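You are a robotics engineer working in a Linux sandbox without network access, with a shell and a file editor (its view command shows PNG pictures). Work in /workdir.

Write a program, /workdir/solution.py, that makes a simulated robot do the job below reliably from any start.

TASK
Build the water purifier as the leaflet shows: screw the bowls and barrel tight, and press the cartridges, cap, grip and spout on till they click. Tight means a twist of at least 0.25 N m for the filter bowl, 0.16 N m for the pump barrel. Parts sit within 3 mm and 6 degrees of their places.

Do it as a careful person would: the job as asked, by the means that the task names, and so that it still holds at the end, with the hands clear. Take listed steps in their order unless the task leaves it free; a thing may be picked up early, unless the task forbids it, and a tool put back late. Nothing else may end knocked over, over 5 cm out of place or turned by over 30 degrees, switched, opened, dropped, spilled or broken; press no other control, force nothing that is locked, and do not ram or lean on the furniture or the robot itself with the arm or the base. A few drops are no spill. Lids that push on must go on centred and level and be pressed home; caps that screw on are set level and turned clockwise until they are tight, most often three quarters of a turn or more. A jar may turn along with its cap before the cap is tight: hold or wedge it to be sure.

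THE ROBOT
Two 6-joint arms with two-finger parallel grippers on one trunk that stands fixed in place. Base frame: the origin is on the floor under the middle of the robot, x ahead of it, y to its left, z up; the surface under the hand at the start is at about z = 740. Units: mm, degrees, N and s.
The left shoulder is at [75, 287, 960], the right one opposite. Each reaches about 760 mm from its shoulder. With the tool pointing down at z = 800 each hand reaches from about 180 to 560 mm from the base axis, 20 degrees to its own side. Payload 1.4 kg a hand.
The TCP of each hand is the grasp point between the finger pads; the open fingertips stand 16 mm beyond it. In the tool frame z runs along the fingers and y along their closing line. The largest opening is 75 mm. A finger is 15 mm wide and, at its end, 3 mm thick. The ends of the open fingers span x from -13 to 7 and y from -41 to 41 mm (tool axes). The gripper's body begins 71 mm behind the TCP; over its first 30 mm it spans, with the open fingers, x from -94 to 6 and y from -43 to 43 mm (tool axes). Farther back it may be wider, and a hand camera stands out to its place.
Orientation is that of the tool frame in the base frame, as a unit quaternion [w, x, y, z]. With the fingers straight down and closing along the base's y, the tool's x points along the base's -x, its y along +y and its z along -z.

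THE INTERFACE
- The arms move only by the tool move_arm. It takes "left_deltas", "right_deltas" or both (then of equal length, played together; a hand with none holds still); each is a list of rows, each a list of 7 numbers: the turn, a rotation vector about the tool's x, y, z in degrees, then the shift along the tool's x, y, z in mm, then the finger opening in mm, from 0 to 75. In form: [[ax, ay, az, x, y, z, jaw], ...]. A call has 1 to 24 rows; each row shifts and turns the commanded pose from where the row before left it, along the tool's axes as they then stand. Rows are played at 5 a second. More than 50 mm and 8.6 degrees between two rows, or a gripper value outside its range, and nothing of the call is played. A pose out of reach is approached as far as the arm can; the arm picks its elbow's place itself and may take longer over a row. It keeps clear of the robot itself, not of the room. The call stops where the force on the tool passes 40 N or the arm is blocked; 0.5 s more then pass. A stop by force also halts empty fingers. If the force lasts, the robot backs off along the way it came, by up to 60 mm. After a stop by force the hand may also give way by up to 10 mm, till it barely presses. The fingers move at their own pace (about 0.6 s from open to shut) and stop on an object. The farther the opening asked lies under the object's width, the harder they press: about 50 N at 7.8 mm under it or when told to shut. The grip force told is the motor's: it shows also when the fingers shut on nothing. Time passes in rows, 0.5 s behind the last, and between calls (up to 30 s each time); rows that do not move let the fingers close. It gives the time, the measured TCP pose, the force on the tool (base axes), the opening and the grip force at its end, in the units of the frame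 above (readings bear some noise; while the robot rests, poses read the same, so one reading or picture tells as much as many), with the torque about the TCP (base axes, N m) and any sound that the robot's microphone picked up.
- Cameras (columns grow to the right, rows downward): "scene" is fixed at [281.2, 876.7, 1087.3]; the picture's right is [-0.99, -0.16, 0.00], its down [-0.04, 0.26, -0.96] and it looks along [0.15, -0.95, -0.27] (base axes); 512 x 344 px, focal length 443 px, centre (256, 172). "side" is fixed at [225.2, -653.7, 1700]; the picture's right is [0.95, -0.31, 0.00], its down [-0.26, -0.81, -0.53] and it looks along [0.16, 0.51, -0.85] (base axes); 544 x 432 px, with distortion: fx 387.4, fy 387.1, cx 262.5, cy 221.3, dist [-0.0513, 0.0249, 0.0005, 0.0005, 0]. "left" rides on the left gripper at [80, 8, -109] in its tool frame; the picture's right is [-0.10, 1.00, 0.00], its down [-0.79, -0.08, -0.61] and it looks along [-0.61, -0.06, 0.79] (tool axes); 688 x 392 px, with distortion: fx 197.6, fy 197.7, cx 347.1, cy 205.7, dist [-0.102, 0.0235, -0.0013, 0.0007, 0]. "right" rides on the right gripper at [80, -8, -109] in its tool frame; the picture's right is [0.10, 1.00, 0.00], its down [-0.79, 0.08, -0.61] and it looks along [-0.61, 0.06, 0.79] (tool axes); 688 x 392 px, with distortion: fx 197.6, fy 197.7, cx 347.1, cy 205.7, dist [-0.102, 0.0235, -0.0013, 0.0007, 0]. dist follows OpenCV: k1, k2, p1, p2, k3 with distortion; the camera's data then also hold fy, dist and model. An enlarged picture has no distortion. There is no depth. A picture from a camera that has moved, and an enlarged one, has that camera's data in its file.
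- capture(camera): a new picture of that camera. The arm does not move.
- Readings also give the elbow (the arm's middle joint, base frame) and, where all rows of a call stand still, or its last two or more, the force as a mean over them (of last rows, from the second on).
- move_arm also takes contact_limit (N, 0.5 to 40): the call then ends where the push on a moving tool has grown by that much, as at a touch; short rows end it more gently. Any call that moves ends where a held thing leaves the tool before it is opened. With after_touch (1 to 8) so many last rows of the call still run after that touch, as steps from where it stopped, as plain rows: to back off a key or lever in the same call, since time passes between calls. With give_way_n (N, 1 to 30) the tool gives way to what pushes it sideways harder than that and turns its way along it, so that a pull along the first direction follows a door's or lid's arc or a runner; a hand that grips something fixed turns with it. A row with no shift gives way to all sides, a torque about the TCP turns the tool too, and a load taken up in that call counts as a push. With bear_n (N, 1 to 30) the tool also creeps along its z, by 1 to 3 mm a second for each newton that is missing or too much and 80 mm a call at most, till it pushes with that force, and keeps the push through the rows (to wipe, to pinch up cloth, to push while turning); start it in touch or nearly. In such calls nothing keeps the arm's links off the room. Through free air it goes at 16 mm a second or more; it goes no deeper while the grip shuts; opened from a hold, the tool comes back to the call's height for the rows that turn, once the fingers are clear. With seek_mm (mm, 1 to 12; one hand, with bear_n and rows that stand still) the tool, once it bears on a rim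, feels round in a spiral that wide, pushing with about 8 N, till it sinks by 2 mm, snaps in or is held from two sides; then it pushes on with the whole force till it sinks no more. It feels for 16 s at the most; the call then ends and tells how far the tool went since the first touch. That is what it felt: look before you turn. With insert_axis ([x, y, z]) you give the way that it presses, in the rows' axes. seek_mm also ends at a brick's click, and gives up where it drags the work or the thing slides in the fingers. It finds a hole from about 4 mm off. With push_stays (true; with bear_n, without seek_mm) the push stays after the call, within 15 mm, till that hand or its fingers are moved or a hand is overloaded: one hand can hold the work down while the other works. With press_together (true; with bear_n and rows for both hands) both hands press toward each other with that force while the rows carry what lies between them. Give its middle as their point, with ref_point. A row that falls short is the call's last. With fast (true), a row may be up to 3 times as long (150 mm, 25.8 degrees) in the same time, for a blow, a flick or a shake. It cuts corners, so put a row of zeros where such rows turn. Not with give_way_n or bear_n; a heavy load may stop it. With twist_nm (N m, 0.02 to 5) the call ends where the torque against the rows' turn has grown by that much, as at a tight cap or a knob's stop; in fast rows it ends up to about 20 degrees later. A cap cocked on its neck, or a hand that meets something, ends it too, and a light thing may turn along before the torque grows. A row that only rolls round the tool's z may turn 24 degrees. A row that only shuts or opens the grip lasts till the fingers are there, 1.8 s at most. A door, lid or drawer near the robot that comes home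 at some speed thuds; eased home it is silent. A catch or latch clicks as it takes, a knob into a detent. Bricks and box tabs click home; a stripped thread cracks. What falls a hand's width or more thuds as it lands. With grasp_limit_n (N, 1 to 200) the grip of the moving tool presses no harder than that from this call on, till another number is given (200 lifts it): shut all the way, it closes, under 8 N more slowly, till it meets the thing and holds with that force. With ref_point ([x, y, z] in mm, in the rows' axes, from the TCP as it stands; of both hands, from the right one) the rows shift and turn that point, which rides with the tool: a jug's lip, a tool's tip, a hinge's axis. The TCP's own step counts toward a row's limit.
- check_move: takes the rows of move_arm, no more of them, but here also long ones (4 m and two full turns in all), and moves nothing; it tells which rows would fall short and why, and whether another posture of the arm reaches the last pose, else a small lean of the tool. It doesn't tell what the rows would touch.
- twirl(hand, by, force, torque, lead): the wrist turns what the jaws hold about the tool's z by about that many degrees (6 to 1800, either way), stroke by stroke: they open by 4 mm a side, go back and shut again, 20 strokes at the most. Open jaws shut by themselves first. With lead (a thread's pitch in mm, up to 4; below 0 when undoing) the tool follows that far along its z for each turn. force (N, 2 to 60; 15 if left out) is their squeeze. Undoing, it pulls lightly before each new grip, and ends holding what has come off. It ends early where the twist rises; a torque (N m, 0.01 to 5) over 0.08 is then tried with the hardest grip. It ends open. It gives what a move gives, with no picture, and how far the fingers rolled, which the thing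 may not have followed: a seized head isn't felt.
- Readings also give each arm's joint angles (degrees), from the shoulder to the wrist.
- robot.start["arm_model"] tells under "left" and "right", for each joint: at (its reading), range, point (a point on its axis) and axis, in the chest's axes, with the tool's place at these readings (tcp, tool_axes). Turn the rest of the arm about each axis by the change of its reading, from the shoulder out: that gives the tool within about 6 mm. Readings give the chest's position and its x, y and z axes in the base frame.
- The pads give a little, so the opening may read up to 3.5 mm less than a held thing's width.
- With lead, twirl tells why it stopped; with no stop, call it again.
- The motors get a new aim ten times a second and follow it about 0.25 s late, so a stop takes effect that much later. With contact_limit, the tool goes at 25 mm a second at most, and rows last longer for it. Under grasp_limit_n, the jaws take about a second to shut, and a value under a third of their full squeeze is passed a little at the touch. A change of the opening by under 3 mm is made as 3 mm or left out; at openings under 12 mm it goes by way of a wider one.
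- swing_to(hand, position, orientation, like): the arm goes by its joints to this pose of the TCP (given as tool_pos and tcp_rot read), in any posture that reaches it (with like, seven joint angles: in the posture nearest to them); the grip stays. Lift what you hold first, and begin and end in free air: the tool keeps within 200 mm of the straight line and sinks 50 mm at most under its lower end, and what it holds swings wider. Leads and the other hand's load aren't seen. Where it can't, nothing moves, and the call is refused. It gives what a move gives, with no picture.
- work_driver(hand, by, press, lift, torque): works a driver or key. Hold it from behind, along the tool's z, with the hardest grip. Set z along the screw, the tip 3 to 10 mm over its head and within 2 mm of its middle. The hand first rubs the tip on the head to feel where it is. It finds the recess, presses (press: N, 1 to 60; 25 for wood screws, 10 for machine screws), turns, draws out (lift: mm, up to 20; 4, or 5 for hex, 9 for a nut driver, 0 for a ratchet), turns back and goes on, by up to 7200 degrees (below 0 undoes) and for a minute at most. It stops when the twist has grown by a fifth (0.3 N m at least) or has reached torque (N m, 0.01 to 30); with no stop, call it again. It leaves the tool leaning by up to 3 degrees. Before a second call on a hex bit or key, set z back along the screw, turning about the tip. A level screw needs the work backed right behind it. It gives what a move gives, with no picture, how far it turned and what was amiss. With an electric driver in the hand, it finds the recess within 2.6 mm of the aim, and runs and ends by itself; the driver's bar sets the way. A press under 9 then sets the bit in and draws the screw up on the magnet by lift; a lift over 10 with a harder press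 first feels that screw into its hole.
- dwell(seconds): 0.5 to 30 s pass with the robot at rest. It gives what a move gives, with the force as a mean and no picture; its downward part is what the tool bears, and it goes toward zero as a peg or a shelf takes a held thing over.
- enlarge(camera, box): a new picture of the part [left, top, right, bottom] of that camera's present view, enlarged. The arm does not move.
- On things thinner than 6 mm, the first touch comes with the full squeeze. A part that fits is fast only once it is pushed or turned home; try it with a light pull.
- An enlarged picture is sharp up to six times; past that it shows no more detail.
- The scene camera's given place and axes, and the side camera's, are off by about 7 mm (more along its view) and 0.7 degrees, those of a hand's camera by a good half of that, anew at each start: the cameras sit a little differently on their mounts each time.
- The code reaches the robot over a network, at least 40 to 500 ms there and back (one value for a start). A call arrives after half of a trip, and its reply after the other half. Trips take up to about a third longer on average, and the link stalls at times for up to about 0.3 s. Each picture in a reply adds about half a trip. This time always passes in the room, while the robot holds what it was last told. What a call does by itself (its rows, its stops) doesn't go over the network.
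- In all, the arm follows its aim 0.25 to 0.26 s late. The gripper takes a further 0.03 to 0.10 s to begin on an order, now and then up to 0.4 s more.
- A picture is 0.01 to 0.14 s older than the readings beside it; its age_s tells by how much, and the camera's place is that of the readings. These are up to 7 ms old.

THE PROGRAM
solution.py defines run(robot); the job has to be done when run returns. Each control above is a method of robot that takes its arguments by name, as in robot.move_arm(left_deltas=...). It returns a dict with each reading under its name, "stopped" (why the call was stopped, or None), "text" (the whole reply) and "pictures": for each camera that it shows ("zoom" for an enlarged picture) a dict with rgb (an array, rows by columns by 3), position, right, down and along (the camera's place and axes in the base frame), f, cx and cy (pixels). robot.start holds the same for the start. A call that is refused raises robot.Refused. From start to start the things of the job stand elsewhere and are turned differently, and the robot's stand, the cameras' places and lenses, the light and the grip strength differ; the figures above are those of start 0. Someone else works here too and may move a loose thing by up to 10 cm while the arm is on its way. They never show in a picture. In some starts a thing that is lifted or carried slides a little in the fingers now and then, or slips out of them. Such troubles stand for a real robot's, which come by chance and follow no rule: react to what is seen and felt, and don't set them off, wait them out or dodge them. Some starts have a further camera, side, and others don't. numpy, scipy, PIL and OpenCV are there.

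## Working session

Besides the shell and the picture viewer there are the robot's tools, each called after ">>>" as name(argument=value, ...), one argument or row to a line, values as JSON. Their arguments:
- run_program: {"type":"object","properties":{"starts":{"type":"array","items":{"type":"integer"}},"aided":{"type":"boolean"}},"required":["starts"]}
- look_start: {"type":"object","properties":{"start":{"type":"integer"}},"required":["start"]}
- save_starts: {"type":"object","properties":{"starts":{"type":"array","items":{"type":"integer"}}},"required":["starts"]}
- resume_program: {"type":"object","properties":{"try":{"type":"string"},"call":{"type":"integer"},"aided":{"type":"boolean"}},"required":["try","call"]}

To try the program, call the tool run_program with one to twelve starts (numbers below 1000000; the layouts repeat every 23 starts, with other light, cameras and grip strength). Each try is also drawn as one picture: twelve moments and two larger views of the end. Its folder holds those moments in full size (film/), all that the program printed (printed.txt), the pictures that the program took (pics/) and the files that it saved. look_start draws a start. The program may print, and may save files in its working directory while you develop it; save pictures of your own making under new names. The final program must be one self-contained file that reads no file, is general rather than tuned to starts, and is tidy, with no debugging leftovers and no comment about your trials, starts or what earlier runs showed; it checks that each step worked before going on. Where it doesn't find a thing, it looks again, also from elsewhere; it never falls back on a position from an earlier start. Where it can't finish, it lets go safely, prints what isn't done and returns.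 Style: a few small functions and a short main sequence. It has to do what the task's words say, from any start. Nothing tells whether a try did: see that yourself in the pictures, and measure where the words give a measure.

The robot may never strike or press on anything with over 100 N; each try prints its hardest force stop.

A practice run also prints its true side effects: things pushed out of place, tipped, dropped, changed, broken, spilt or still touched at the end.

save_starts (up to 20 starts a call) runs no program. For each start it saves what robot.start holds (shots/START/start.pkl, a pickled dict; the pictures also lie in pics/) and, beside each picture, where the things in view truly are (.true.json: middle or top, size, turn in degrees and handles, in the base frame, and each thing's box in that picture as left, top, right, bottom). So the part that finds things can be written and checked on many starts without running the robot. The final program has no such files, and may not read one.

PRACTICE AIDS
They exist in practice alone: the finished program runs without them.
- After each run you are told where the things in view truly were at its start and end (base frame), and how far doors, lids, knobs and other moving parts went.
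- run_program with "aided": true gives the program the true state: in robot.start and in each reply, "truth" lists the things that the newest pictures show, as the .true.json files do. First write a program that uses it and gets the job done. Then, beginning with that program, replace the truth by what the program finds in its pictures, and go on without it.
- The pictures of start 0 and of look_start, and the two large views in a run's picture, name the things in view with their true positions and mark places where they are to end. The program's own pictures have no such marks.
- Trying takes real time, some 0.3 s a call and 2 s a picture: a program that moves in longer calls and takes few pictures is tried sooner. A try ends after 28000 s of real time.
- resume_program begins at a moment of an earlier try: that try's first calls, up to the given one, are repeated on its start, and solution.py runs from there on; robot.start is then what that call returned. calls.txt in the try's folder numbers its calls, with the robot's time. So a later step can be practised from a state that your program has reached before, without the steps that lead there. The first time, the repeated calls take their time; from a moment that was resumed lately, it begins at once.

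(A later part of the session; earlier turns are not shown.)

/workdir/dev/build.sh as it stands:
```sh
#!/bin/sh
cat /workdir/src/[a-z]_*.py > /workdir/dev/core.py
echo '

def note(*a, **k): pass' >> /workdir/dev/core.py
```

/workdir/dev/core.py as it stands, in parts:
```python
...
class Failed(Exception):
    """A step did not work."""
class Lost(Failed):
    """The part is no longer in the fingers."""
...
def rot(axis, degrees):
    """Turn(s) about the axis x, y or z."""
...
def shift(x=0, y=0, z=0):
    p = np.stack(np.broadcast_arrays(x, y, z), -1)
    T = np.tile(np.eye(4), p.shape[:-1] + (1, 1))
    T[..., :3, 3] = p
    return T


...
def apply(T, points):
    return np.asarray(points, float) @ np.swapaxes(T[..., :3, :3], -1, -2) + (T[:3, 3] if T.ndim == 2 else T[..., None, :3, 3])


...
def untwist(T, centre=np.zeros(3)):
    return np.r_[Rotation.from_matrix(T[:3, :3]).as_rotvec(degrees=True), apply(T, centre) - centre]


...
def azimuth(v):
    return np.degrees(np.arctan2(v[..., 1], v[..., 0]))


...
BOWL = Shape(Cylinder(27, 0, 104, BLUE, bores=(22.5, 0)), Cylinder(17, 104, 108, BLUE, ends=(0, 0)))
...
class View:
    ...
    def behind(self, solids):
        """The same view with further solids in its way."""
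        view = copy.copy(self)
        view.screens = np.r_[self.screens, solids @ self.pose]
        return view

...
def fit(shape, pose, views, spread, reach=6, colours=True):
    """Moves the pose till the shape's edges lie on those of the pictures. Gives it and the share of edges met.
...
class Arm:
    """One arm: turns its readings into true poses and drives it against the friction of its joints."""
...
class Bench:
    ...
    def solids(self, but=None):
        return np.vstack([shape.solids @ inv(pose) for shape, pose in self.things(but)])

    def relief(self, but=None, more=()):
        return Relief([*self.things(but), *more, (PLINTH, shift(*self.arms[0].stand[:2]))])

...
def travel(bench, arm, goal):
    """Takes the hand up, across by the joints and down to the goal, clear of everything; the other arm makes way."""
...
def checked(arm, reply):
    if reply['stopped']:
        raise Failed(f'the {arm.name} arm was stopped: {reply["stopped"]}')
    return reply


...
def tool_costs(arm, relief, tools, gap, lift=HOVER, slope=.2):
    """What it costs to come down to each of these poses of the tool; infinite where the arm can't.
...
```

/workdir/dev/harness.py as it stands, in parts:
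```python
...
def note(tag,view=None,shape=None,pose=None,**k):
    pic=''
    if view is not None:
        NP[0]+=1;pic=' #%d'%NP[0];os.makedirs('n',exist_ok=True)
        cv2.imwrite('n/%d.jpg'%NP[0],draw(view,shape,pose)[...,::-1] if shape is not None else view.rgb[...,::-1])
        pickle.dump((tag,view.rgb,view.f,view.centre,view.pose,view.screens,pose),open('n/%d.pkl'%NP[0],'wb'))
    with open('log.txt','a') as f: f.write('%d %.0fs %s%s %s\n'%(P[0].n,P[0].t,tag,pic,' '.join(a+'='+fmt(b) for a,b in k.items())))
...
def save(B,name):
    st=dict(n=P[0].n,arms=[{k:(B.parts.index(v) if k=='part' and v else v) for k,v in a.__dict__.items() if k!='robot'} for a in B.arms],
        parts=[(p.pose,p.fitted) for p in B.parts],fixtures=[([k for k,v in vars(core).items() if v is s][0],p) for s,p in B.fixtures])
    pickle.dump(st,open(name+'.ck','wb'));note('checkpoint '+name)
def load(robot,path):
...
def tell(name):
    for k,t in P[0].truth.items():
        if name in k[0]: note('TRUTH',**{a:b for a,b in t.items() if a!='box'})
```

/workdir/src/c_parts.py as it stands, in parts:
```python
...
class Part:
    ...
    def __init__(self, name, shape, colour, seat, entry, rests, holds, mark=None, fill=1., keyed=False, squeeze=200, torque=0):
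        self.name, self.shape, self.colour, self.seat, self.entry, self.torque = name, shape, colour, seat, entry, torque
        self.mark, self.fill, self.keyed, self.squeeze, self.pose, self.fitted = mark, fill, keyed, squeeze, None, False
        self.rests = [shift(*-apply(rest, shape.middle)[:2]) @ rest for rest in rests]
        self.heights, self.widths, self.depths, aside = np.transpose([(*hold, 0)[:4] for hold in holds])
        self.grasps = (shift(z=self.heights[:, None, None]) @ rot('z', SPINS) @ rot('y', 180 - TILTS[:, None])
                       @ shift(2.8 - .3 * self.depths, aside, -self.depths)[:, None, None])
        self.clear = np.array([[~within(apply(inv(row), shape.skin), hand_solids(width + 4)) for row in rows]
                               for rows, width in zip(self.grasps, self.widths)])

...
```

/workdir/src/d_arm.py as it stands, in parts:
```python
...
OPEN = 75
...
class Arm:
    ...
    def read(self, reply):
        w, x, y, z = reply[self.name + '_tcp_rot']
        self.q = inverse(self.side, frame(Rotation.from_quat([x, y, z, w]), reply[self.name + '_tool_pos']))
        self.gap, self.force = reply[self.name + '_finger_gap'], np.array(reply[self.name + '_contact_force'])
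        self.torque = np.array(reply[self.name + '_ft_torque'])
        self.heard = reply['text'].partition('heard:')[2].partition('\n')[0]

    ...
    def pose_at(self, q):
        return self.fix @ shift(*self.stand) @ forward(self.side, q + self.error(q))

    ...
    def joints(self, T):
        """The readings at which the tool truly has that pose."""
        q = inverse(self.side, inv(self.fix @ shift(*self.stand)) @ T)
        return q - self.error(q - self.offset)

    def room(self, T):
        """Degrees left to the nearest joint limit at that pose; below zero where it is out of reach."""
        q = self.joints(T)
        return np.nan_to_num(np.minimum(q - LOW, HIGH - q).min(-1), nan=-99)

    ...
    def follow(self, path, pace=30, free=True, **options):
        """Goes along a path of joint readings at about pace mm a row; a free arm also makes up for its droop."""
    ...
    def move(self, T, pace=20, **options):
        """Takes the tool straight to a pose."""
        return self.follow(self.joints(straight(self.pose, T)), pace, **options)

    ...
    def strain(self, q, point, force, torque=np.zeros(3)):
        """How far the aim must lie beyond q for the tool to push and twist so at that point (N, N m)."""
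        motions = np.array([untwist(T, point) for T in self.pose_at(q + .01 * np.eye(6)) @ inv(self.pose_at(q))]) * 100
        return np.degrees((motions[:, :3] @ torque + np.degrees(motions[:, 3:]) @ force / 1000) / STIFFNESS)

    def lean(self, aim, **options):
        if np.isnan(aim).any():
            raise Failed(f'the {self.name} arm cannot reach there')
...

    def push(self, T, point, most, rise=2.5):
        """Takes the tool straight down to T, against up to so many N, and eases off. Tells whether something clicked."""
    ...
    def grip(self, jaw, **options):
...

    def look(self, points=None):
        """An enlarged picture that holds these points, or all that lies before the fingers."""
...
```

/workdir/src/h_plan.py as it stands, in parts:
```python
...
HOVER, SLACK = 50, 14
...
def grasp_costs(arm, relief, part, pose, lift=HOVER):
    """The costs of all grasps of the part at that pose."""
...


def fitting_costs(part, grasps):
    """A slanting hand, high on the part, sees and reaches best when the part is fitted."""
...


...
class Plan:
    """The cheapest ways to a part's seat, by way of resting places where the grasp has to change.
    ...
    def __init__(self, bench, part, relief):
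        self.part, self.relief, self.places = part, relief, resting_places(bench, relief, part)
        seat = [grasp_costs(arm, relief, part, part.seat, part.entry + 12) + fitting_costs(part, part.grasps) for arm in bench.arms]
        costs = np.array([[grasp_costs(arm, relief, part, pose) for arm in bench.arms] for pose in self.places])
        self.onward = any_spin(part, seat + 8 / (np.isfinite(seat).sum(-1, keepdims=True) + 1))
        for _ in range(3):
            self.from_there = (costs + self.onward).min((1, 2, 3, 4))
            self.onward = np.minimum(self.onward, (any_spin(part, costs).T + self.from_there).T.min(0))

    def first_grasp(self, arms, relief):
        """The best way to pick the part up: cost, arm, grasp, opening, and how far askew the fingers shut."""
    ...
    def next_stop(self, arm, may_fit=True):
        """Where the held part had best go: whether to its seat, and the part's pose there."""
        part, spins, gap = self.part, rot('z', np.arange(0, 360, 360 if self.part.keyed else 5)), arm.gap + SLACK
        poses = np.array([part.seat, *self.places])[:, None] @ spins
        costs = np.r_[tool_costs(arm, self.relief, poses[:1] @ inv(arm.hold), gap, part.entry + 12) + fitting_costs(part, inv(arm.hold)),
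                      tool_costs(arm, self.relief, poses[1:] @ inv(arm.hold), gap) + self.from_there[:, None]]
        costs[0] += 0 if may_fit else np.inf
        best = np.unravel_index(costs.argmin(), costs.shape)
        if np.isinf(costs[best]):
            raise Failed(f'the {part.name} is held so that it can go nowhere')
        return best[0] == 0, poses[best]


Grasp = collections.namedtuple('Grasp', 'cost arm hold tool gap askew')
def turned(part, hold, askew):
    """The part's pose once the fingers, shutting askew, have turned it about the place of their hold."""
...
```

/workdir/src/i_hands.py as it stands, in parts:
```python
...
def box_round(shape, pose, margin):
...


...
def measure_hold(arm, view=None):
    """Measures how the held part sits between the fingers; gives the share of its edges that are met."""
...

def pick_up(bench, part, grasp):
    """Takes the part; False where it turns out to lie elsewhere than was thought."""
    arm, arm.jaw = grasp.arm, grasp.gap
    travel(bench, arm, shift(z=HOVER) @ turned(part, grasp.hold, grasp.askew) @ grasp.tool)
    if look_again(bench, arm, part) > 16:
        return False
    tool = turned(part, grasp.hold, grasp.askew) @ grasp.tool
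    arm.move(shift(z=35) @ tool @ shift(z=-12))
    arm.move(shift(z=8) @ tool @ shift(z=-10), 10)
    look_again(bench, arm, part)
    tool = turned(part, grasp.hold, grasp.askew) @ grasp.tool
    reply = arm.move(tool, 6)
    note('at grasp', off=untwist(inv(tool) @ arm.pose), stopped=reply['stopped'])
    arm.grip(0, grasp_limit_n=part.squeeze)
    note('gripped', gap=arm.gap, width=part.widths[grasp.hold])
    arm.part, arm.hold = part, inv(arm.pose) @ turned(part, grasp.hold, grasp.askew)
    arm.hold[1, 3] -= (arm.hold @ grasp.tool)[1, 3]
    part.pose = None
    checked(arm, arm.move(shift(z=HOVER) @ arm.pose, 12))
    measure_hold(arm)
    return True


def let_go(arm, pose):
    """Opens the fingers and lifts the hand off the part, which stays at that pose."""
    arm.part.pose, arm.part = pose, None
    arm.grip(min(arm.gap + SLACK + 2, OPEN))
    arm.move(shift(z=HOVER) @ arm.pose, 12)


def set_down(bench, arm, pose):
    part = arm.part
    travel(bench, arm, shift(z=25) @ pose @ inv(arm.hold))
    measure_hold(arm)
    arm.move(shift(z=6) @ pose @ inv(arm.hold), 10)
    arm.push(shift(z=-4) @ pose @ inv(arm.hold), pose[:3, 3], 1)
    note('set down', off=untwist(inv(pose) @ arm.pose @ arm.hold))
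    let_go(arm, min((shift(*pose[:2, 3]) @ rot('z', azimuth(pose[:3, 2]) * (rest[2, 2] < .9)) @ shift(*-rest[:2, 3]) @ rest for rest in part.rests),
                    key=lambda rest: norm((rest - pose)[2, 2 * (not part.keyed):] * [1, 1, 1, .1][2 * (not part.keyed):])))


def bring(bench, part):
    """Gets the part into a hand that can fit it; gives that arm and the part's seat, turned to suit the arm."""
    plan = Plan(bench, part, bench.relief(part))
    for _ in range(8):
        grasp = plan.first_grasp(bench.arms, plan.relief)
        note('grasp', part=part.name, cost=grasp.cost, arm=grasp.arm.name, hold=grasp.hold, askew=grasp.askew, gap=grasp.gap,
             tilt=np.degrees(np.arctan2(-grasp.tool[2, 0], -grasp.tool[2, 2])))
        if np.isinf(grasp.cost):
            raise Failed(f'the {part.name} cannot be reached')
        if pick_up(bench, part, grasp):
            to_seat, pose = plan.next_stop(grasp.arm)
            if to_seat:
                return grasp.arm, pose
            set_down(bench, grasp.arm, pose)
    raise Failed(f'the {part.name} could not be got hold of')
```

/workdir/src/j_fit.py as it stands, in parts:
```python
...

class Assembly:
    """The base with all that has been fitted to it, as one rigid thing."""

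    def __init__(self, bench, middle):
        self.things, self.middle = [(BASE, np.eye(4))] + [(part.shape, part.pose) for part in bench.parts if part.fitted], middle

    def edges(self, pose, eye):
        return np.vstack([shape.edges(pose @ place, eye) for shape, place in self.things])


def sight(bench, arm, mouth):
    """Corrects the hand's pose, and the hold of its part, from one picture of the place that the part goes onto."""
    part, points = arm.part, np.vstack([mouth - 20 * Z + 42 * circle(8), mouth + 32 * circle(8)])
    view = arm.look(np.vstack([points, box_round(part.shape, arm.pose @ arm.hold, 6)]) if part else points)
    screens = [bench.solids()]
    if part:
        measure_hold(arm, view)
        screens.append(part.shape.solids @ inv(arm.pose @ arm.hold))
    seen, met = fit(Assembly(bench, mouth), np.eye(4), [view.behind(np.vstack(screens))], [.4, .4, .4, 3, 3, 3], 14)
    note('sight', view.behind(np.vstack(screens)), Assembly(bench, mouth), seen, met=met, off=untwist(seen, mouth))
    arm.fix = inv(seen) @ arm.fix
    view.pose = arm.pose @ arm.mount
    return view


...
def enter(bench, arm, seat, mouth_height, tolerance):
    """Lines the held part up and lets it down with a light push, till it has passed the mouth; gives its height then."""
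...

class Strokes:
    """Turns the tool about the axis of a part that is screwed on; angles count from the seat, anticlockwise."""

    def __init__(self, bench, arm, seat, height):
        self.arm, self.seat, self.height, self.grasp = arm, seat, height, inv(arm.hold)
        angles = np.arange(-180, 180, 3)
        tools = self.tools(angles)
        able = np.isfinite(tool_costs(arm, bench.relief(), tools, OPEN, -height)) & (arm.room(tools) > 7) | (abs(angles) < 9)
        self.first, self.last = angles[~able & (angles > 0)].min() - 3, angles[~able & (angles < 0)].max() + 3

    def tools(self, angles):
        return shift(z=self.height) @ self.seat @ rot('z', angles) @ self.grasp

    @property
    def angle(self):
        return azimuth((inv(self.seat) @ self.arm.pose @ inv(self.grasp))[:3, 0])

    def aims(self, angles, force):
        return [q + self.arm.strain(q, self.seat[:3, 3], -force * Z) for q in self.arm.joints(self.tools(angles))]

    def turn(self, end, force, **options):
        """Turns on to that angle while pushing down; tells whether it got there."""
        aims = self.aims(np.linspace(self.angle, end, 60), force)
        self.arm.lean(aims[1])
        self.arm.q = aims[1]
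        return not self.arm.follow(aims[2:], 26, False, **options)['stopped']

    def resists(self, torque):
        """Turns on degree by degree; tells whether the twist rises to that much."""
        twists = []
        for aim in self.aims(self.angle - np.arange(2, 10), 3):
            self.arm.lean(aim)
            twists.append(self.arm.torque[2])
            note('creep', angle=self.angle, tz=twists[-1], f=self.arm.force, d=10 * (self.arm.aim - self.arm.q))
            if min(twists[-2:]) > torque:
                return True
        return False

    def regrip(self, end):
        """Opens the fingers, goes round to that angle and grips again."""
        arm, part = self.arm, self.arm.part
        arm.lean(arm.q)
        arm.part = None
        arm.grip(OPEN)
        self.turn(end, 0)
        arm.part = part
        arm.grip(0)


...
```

View /workdir/tmp/m1.png

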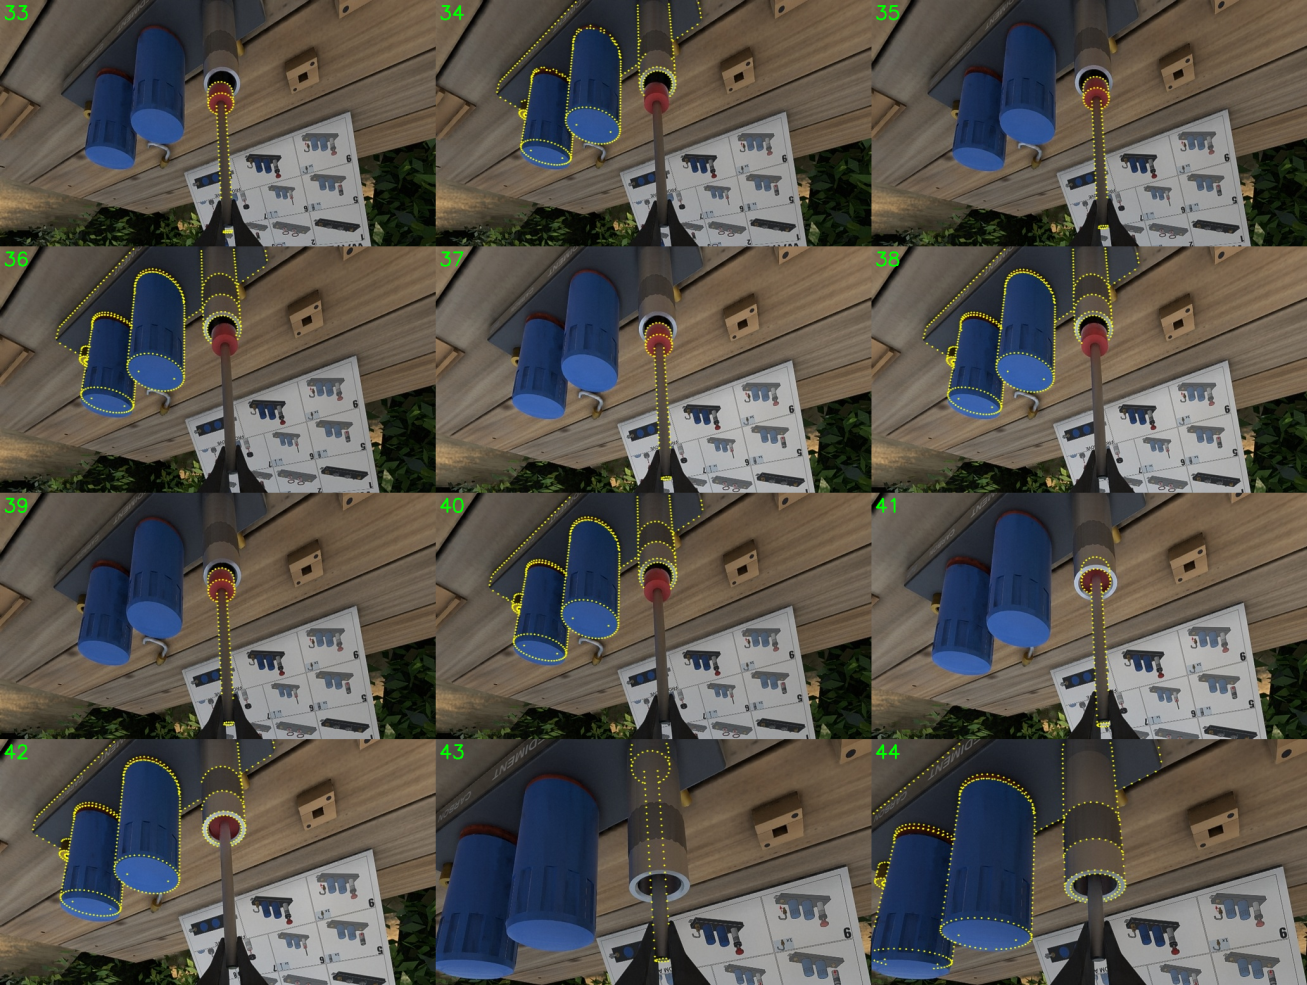

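```bash
cd /workdir && python3 - <<'E'
p='src/j_fit.py';s=open(p).read()
s=s.replace("""        measure_hold(arm, view)
""","""        measure_hold(arm, view.behind(screens[0]))
""")
a=s.index("class Strokes:")
s=s[:a]+'''class Strokes:
    """Turns the tool about the axis of a part that is screwed on; angles count from the seat, anticlockwise."""

    def __init__(self, bench, arm, seat, height):
        self.arm, self.seat, self.height, self.grasp, self.droop = arm, seat, height, inv(arm.hold), arm.droop
        angles = np.arange(-180, 180, 3)
        tools = self.tools(angles)
        able = np.isfinite(tool_costs(arm, bench.relief(), tools, OPEN, -height - 2)) & (arm.room(tools) > 7) | (abs(angles) < 9)
        self.first, self.last = angles[~able & (angles > 0)].min() - 6, angles[~able & (angles < 0)].max() + 12

    def tools(self, angles):
        return shift(z=self.height) @ self.seat @ rot('z', angles) @ self.grasp

    @property
    def angle(self):
        return azimuth((inv(self.seat) @ self.arm.pose @ inv(self.grasp))[:3, 0])

    def aims(self, angles, force):
        q = self.arm.joints(shift(z=self.droop) @ self.tools(angles))
        return [q + self.arm.strain(q, self.seat[:3, 3], -force * Z) for q in q]

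    def turn(self, end, force, **options):
        """Turns on to that angle while pushing down; tells whether it got there."""
        aims = self.aims(np.linspace(self.angle, end, 60), force)
        self.arm.lean(aims[1])
        self.arm.q = aims[1]
        return not self.arm.follow(aims[2:], 26, False, **options)['stopped']

    def resists(self, torque):
        """Turns on degree by degree; tells whether the twist rises to that much."""
        twists = [0]
        for aim in self.aims(self.angle - np.arange(1, 9), 2):
            self.arm.lean(aim)
            twists.append(self.arm.torque[2])
            note('creep', angle=self.angle, tz=twists[-1], f=self.arm.force)
            if np.mean(twists[-2:]) > torque:
                return True
        return False

    def regrip(self):
        """Opens the fingers, goes back round and grips again."""
        arm, part = self.arm, self.arm.part
        arm.lean(arm.joints(shift(z=self.droop) @ arm.pose))
        arm.part = None
        arm.grip(OPEN)
        self.turn(self.first, 0)
        self.droop += (self.tools(self.first) - arm.pose)[2, 3]
        arm.part = part
        arm.grip(0)


def height_seen(bench, arm, part):
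    """How high over its seat the camera sees a part that stands on its place."""
    view = sight(bench, arm, apply(part.seat, part.shape.middle * Z), part).behind(bench.solids(but=part))
    pose, met = max((fit(part.shape, shift(z=z) @ part.seat, [view], [.2, .2, .2, .4, .4, 4], 10, False) for z in (0, 4, 8)), key=lambda f: f[1])
    note('height', view, part.shape, pose, met=met, off=untwist(pose @ inv(part.seat), part.seat[:3, 3]))
    if met < .45:
        raise Lost(f'the {part.name} is not on its place')
    return (pose - part.seat)[2, 3]


def screw_on(bench, arm, seat):
    """Sets the part on its thread and turns it clockwise, stroke by stroke, till it is tight."""
    part, stops = arm.part, 0
    if part.entry > 30:
        enter(bench, arm, seat, part.entry, 2.5)
        arm.move(shift(z=35) @ seat @ inv(arm.hold), 10)
    strokes = Strokes(bench, arm, seat, enter(bench, arm, seat, 14, 1.2))
    for _ in range(45):
        start, done = strokes.angle, strokes.turn(strokes.last, 3, twist_nm=part.torque + .08)
        note('stroke', start=start, end=strokes.angle, tz=arm.torque[2], f=arm.force, droop=strokes.droop, off=untwist(arm.pose @ inv(strokes.tools(strokes.angle)), arm.pose[:3, 3]))
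        strokes.height = max(strokes.height - (start - strokes.angle) * PITCH / 360, 0)
        stops = 0 if done and arm.torque[2] < part.torque else stops + 1
        if stops and (strokes.resists(1.9 * part.torque) or stops > 2):
            break
        strokes.regrip()
    else:
        raise Failed(f'the {part.name} does not get tight')
    arm.lean(arm.joints(shift(z=strokes.droop) @ arm.pose))
    let_go(arm, seat)


def drop_in(bench, arm, seat):
    """Lets the piston down into the barrel."""
    enter(bench, arm, seat, arm.part.entry, 1)
    for height in (35, 8):
        checked(arm, arm.move(shift(z=height) @ seat @ inv(arm.hold), 8))
    arm.push(shift(z=-3) @ seat @ inv(arm.hold), seat[:3, 3], 4)
    let_go(arm, seat)
'''
s=s.replace('''def sight(bench, arm, mouth):''','''def sight(bench, arm, mouth, also=None):''')
s=s.replace('''    view = arm.look(np.vstack([points, box_round(part.shape, arm.pose @ arm.hold, 6)]) if part else points)
''','''    shown = [box_round(part.shape, arm.pose @ arm.hold, 6)] if part else [box_round(also.shape, also.pose, 15)] if also else []
    view = arm.look(np.vstack([points, *shown]))
''')
s=s.replace("class Assembly:","PITCH = 3\n\n\nclass Assembly:")
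open(p,'w').write(s)
p='src/d_arm.py';s=open(p).read()
s=s.replace('''    @property
    def shoulder(self):''','''    @property
    def droop(self):
        """How far the tool hangs below its aim."""
        return (self.pose_at(self.aim - self.lead) - self.pose)[2, 3]

    @property
    def shoulder(self):''')
open(p,'w').write(s)
p='src/i_hands.py';s=open(p).read()
s=s.replace('''    reply = arm.move(tool, 6)
    note('at grasp', off=untwist(inv(tool) @ arm.pose), stopped=reply['stopped'])
''','''    reply = arm.move(tool, 6)
    note('at grasp', off=untwist(inv(tool) @ arm.pose), stopped=reply['stopped'])
    if reply['stopped'] or norm((arm.pose - tool)[:3, 3]) > 9:
        raise Failed(f'the hand does not get down to the {part.name}')
''')
open(p,'w').write(s)
E
sh dev/build.sh
cat > solution.py <<'E'
import sys; sys.path.insert(0,'/workdir/dev')
from harness import *
@guarded
def run(robot):
    B=load(robot,'035_start0/done7');B.parts[7].fitted=True;B.parts[5].pose=shift(z=7)@B.parts[5].seat
    part=B.parts[8];arm,seat=bring(B,part)
    travel(B,arm,shift(z=part.entry+18)@seat@inv(arm.hold));save(B,'over8')
    e=core.sight
    def sight(*a):
        v=e(*a);tell('cap');tell('piston');return v
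    core.sight=sight
    enter(B,arm,seat,40,.6);save(B,'rod8')
    enter(B,arm,seat,12,.6);save(B,'on8')
    arm.push(shift(z=-20) @ seat @ inv(arm.hold), seat[:3, 3], 32)
    sight(B,arm,seat[:3,3]);note('in', off=untwist(arm.pose @ arm.hold @ inv(seat), seat[:3, 3]))
    let_go(arm,seat);arm.look();tell(part.name);save(B,'done8')
E
```

```text
(no output)
```

>>> resume_program(
  try="035_start0",
  call=755,
  aided=true,
)

```text
start 0: the program ran to its end; ended at 1305 s after 2 calls; force stops 0; side effects: none; picture: runs/038_start0/film.png
truly, at the start (base frame, mm): bowl seal middle [450.0, -288.0, 752.0], turned -90.0 degrees; bowl seal middle [450.0, -372.0, 752.0], turned -90.0 degrees; pump piston middle [560.0, 210.0, 806.0], turned -90.0 degrees; sediment cartridge middle [383.0, -9.0, 756.0], turned -63.0 degrees; carbon cartridge middle [615.0, 27.0, 756.0], turned -49.0 degrees; filter bowl middle [381.0, -492.0, 767.0], turned 25.0 degrees; filter bowl middle [543.0, -371.0, 767.0], turned 85.0 degrees; pump barrel middle [302.0, 174.0, 756.0], turned -18.0 degrees; barrel cap middle [380.0, 353.0, 747.0], turned 163.0 degrees; pump grip middle [415.0, 178.0, 755.0], turned -10.0 degrees; purifier spout middle [672.0, -201.0, 747.0], turned -150.0 degrees
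truly, at the end (base frame, mm): bowl seal middle [510.0, -5.0, 768.0], turned -70.0 degrees; bowl seal middle [510.0, -91.0, 768.0], turned -47.0 degrees; pump piston middle [560.0, 210.0, 806.0], turned -90.0 degrees; carbon cartridge middle [510.0, -90.0, 824.0], turned -165.0 degrees; filter bowl middle [510.0, -90.0, 831.0], turned -2.0 degrees; filter bowl middle [510.0, -5.0, 824.0], turned 130.0 degrees; pump barrel middle [276.0, 140.0, 756.0], turned 153.0 degrees; barrel cap middle [380.0, 353.0, 747.0], turned 163.0 degrees; pump grip middle [415.0, 178.0, 755.0], turned -10.0 degrees; purifier spout middle [672.0, -201.0, 747.0], turned -150.0 degrees; leaflet middle [871.0, -2.0, 873.0], turned -90.0 degrees
EXC ^^^^^^^^^^^^^^^^^^^^^^^^^^^^^^^^^^^^^^^^^^^^^^^^^^
  File "/workdir/dev/core.py", line 812, in travel
    raise Failed(f'the {arm.name} arm has no free way')
core.Failed: the left arm has no free way
```

```bash
cd /workdir && grep -v "hold #\| push F\|bowl seal\|sight #" runs/038_start0/log.txt | sed 's/size=\[[^]]*\]//; s/TRUTH name=/T /' | cut -c1-150
```

```text
755 0s grasp part=cap cost=9.72 arm=left hold=0 askew=0 gap=56 tilt=35.00
757 1305s look_again #1 score=0 off=[0.0 -0.0 -0.0 -20.0 -20.0 0.0]
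757 1305s EXC ^^
  File "/workdir/dev/core.py", line 1127, in bring
    if pick_up(bench, part, grasp):
       ~~~~~~~^^^^^^^^^^^^^^^^^^^^
  File "/workdir/dev/core.py", line 1079, in pick_up
    if look_again(bench, arm, part) > 16:
       ~~~~~~~~~~^^^^^^^^^^^^^^^^^^
  File "/workdir/dev/core.py", line 1057, in look_again
    survey(bench, hint)
    ~~~~~~^^^^^^^^^^^^^
  File "/workdir/dev/core.py", line 923, in survey
    travel(bench, arm, arm.pose_at(postures[choice % len(postures)]))
    ~~~~~~^^^^^^^^^^^^^^^^^^^^^^^^^^^^^^^^^^^^^^^^^^^^^^^^^^^^^^^^^^^
  File "/workdir/dev/core.py", line 812, in travel
    raise Failed(f'the {arm.name} arm has no free way')
core.Failed: the left arm has no free way
 
```

```bash
cd /workdir
grep -h "gripped gap" runs/02[4-6]*/log.txt | head -5; grep -h " ! " runs/*/log.txt | grep -v "joints allow" | cut -d' ' -f3-16 | sort | uniq -c | sort -rn | head
python3 - <<'E'
p='src/c_parts.py';s=open(p).read()
s=s.replace("""        self.mark, self.fill, self.keyed, self.squeeze, self.pose, self.fitted = mark, fill, keyed, squeeze, None, False
""","""        self.mark, self.fill, self.keyed, self.squeeze = mark, fill, keyed, squeeze
        self.pose, self.last_seen, self.placed, self.fitted = None, None, False, False
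""")
open(p,'w').write(s)

p='src/h_plan.py';s=open(p).read()
s=s.replace("""        seat = [grasp_costs(arm, relief, part, part.seat, part.entry + 12) + fitting_costs(part, part.grasps) for arm in bench.arms]
""","""        seat = np.min([[grasp_costs(arm, relief, part, part.seat @ rot('z', spin), part.entry + 12) + abs(spin) / 30 for arm in bench.arms]
                       for spin in np.arange(-135, 136, 15) * part.keyed if part.keyed or spin == 0], 0) + fitting_costs(part, part.grasps)
""")
s=s.replace("""        part, spins, gap = self.part, rot('z', np.arange(0, 360, 360 if self.part.keyed else 5)), arm.gap + SLACK
        poses = np.array([part.seat, *self.places])[:, None] @ spins
""","""        part, spins, gap = self.part, np.arange(-180, 180, 5), arm.gap + SLACK
        poses = np.array([part.seat, *self.places])[:, None] @ rot('z', spins)
""")
s=s.replace("""        costs[0] += 0 if may_fit else np.inf
""","""        if part.keyed:
            costs[0] += np.where(abs(spins) > 135, np.inf, abs(spins) / 30)
            costs[1:, spins != 0] = np.inf
        costs[0] += 0 if may_fit else np.inf
""")
s=s.replace("for spin in np.arange(-135, 136, 15) * part.keyed if part.keyed or spin == 0], 0)","for spin in (range(-135, 136, 15) if part.keyed else [0])], 0)")
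s+='''def turning_grasp(bench, part, turn):
    """The grasp of a part that stands on its place with which it can be taken through the most of that turn."""
    relief = bench.relief(part)
    costs = np.array([[grasp_costs(arm, relief, part, part.pose @ rot('z', spin), 8 if spin else HOVER) for arm in bench.arms]
                      for spin in np.linspace(0, turn, 2 + int(abs(turn) / 10))])
    costs = costs[0] + np.maximum.accumulate(costs).clip(max=60).mean(0) + fitting_costs(part, part.grasps)
    arm, hold, *rest = np.unravel_index(costs.argmin(), costs.shape)
    return Grasp(costs.min(), bench.arms[arm], hold, part.grasps[hold][tuple(rest)], min(part.widths[hold] + SLACK, OPEN), 0)


'''
open(p,'w').write(s)

p='src/i_hands.py';s=open(p).read()
a=s.index("def pick_up(");b=s.index("def let_go(")
s=s[:a]+'''def take(bench, part, grasp, look):
    """Grips the part; False where a look shows it elsewhere than was thought."""
    note('grasp', part=part.name, cost=grasp.cost, arm=grasp.arm.name, hold=grasp.hold, askew=grasp.askew, gap=grasp.gap,
         tilt=np.degrees(np.arctan2(-grasp.tool[2, 0], -grasp.tool[2, 2])))
    if np.isinf(grasp.cost):
        raise Failed(f'the {part.name} cannot be reached')
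    arm, arm.jaw = grasp.arm, grasp.gap
    travel(bench, arm, shift(z=HOVER) @ turned(part, grasp.hold, grasp.askew) @ grasp.tool)
    if look(bench, arm, part) > 16:
        return False
    tool = turned(part, grasp.hold, grasp.askew) @ grasp.tool
    arm.move(shift(z=35) @ tool @ shift(z=-12))
    arm.move(shift(z=8) @ tool @ shift(z=-10), 10)
    if look(bench, arm, part) > 16:
        return False
    tool = turned(part, grasp.hold, grasp.askew) @ grasp.tool
    reply = arm.move(tool, 6)
    note('at grasp', off=untwist(inv(tool) @ arm.pose), stopped=reply['stopped'])
    if reply['stopped'] or norm((arm.pose - tool)[:3, 3]) > 9:
        raise Failed(f'the hand does not get down to the {part.name}')
    arm.part, arm.hold = part, inv(arm.pose) @ turned(part, grasp.hold, grasp.askew)
    arm.hold[1, 3] -= (arm.hold @ grasp.tool)[1, 3]
    part.pose = None
    arm.grip(0, grasp_limit_n=part.squeeze)
    note('gripped', gap=arm.gap, width=part.widths[grasp.hold])
    return True


'''+s[b:]
a=s.index("def set_down(")
s=s[:a]+'''def set_down(bench, arm, pose):
    travel(bench, arm, shift(z=25) @ pose @ inv(arm.hold))
    measure_hold(arm)
    arm.move(shift(z=6) @ pose @ inv(arm.hold), 10)
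    arm.push(shift(z=-4) @ pose @ inv(arm.hold), pose[:3, 3], 1)
    note('set down', off=untwist(inv(pose) @ arm.pose @ arm.hold))
    let_go(arm, pose)


def bring(bench, part):
    """Takes the part, by way of the table where the grasp has to change, to over its seat.

    Gives the arm and the seat, turned to suit that arm.
    """
    for _ in range(8):
        plan = Plan(bench, part, bench.relief(part))
        grasp = plan.first_grasp(bench.arms, plan.relief)
        arm = grasp.arm
        if take(bench, part, grasp, look_again):
            checked(arm, arm.move(shift(z=HOVER) @ arm.pose, 12))
            measure_hold(arm)
            to_seat, pose = plan.next_stop(arm)
            if to_seat:
                travel(bench, arm, shift(z=part.entry + 18) @ pose @ inv(arm.hold))
                return arm, pose
            set_down(bench, arm, pose)
    raise Failed(f'the {part.name} could not be got hold of')


'''
open(p,'w').write(s)

p='src/j_fit.py';s=open(p).read()
a=s.index("def height_seen(");b=s.index("def screw_on(")
s=s[:a]+'''def see_placed(bench, arm, part):
    """Measures how high and how turned a part stands on its place; gives by how much that has changed."""
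    view = sight(bench, arm, apply(part.seat, part.shape.middle * Z), part).behind(bench.solids(but=part))
    upright = part.seat @ rot('z', azimuth((inv(part.seat) @ part.pose)[:3, 0]))
    guesses = [shift(z=z) @ upright @ rot('z', spin) for z in (0, 4, 8) for spin in ((0, -15, 15) if part.keyed else [0])]
    pose, met = max((fit(part.shape, guess, [view], [.5, .5, 10, .5, .5, 4], 10, False) for guess in guesses), key=lambda f: f[1])
    note('placed', view, part.shape, pose, met=met, off=untwist(pose @ inv(part.seat), part.seat[:3, 3]))
    if met < .45:
        raise Lost(f'the {part.name} is not on its place')
    change, part.pose = norm((pose - part.pose)[:3, 3]), pose if part.keyed else shift(z=(pose - upright)[2, 3]) @ upright
    return change


'''+s[b:]
open(p,'w').write(s)
p='dev/harness.py';s=open(p).read()
s=s.replace("parts=[(p.pose,p.fitted) for p in B.parts]","parts=[(p.pose,p.fitted) for p in B.parts]")
open(p,'w').write(s)
E
sh dev/build.sh
cat > solution.py <<'E'
import sys; sys.path.insert(0,'/workdir/dev')
from harness import *
@guarded
def run(robot):
    B=load(robot,'014_start0/ready')
    for a in B.arms: a.lead=np.zeros(6)
    B.fixtures.append((BOWL,B.parts[5].seat))
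    part=B.parts[10];arm,seat=bring(B,part);save(B,'over10')
    e=core.sight
    def sight(*a):
        v=e(*a);tell('spout');return v
    core.sight=sight
    h=enter(B,arm,seat,18,.7);save(B,'in10')
    for k in range(4):
        st=Strokes(B,arm,seat,h);need=azimuth((inv(seat)@part.seat)[:3,0]);to=np.clip(need,st.last,st.first)
        note('turn',need=need,to=to)
        st.turn(to,1);sight(B,arm,seat[:3,3])
        seat=seat@rot('z',azimuth((inv(seat)@arm.pose@arm.hold)[:3,0]))
        if abs(need-to)<1: break
        let_go(arm,shift(z=h)@seat);core.see_placed(B,arm,part)
        g=turning_grasp(B,part,need-to);arm=g.arm
        take(B,part,g,core.see_placed);seat=part.seat@rot('z',azimuth((inv(part.seat)@arm.pose@arm.hold)[:3,0]))
    save(B,'turned10')
    arm.push(shift(z=-20) @ seat @ inv(arm.hold), seat[:3, 3], 32)
    sight(B,arm,seat[:3,3]);note('in', off=untwist(arm.pose @ arm.hold @ inv(part.seat), seat[:3, 3]))
    let_go(arm,seat);core.see_placed(B,arm,part);save(B,'done10')
E
```

```text
92 172s gripped gap=5.40 width=5.40
161 265s gripped gap=5.40 width=5.40
205 326s gripped gap=32.10 width=32.50
      3 ! stopped=stopped in row 2 (right hand): it sank and bears again, or is
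      2 ! stopped=stopped in row 6 (right hand): the torque grew by the amount asked;
      2 ! stopped=stopped in row 3 (left hand): the torque grew by the amount asked;
      1 ! stopped=stopped in row 8 (left hand): the torque grew by the amount asked;
      1 ! stopped=stopped in row 6 (right hand): the held thing left the tool; the
      1 ! stopped=stopped in row 6 (right hand): the force on the tool changed by
      1 ! stopped=stopped in row 4 (left hand): the torque grew by the amount asked;
      1 ! stopped=stopped in row 3 (right hand): the arm was blocked; the commanded pose
      1 ! stopped=stopped in row 2 (right hand): the force on the tool passed its
      1 ! stopped=stopped in row 2 (left hand): the torque grew by the amount asked;
```

>>> resume_program(
  try="014_start0",
  call=85,
  aided=true,
)

```text
start 0: the program ran to its end; ended at 156 s after 0 calls; force stops 0; side effects: none; picture: runs/039_start0/film.png
truly, at the start (base frame, mm): bowl seal middle [450.0, -288.0, 752.0], turned -90.0 degrees; bowl seal middle [450.0, -372.0, 752.0], turned -90.0 degrees; pump piston middle [560.0, 210.0, 806.0], turned -90.0 degrees; sediment cartridge middle [383.0, -9.0, 756.0], turned -63.0 degrees; carbon cartridge middle [615.0, 27.0, 756.0], turned -49.0 degrees; filter bowl middle [381.0, -492.0, 767.0], turned 25.0 degrees; filter bowl middle [543.0, -371.0, 767.0], turned 85.0 degrees; pump barrel middle [302.0, 174.0, 756.0], turned -18.0 degrees; barrel cap middle [380.0, 353.0, 747.0], turned 163.0 degrees; pump grip middle [415.0, 178.0, 755.0], turned -10.0 degrees; purifier spout middle [672.0, -201.0, 747.0], turned -150.0 degrees
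truly, at the end (base frame, mm): bowl seal middle [450.0, -288.0, 752.0], turned -90.0 degrees; bowl seal middle [450.0, -372.0, 752.0], turned -90.0 degrees; pump piston middle [560.0, 210.0, 806.0], turned -90.0 degrees; sediment cartridge middle [383.0, -9.0, 756.0], turned -63.0 degrees; carbon cartridge middle [615.0, 27.0, 756.0], turned -49.0 degrees; filter bowl middle [381.0, -492.0, 767.0], turned 25.0 degrees; filter bowl middle [543.0, -371.0, 767.0], turned 85.0 degrees; pump barrel middle [302.0, 174.0, 756.0], turned -18.0 degrees; barrel cap middle [380.0, 353.0, 747.0], turned 163.0 degrees; pump grip middle [415.0, 178.0, 755.0], turned -10.0 degrees; purifier spout middle [672.0, -201.0, 747.0], turned -150.0 degrees
EXC k_again):
       ~~~~^^^^^^^^^^^^^^^^^^^^^^^^^^^^^^^^
  File "/workdir/dev/core.py", line 1095, in take
    raise Failed(f'the {part.name} cannot be reached')
core.Failed: the spout cannot be reached
```

```bash
cd /workdir && grep -v " push F\|bowl seal\|sight #" runs/039_start0/log.txt | sed 's/size=\[[^]]*\]//; s/TRUTH name=/T /' | cut -c1-150
```

```text
85 0s grasp part=spout cost=inf arm=left hold=2 askew=0 gap=22.60 tilt=50.00
85 0s EXC Traceback (most recent call last):
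  File "/workdir/dev/harness.py", line 50, in run
    try: f(robot)
         ~^^^^^^^
  File "solution.py", line 8, in run
    part=B.parts[10];arm,seat=bring(B,part);save(B,'over10')
                              ~~~~~^^^^^^^^
  File "/workdir/dev/core.py", line 1143, in bring
    if take(bench, part, grasp, look_again):
       ~~~~^^^^^^^^^^^^^^^^^^^^^^^^^^^^^^^^
  File "/workdir/dev/core.py", line 1095, in take
    raise Failed(f'the {part.name} cannot be reached')
core.Failed: the spout cannot be reached
 
```

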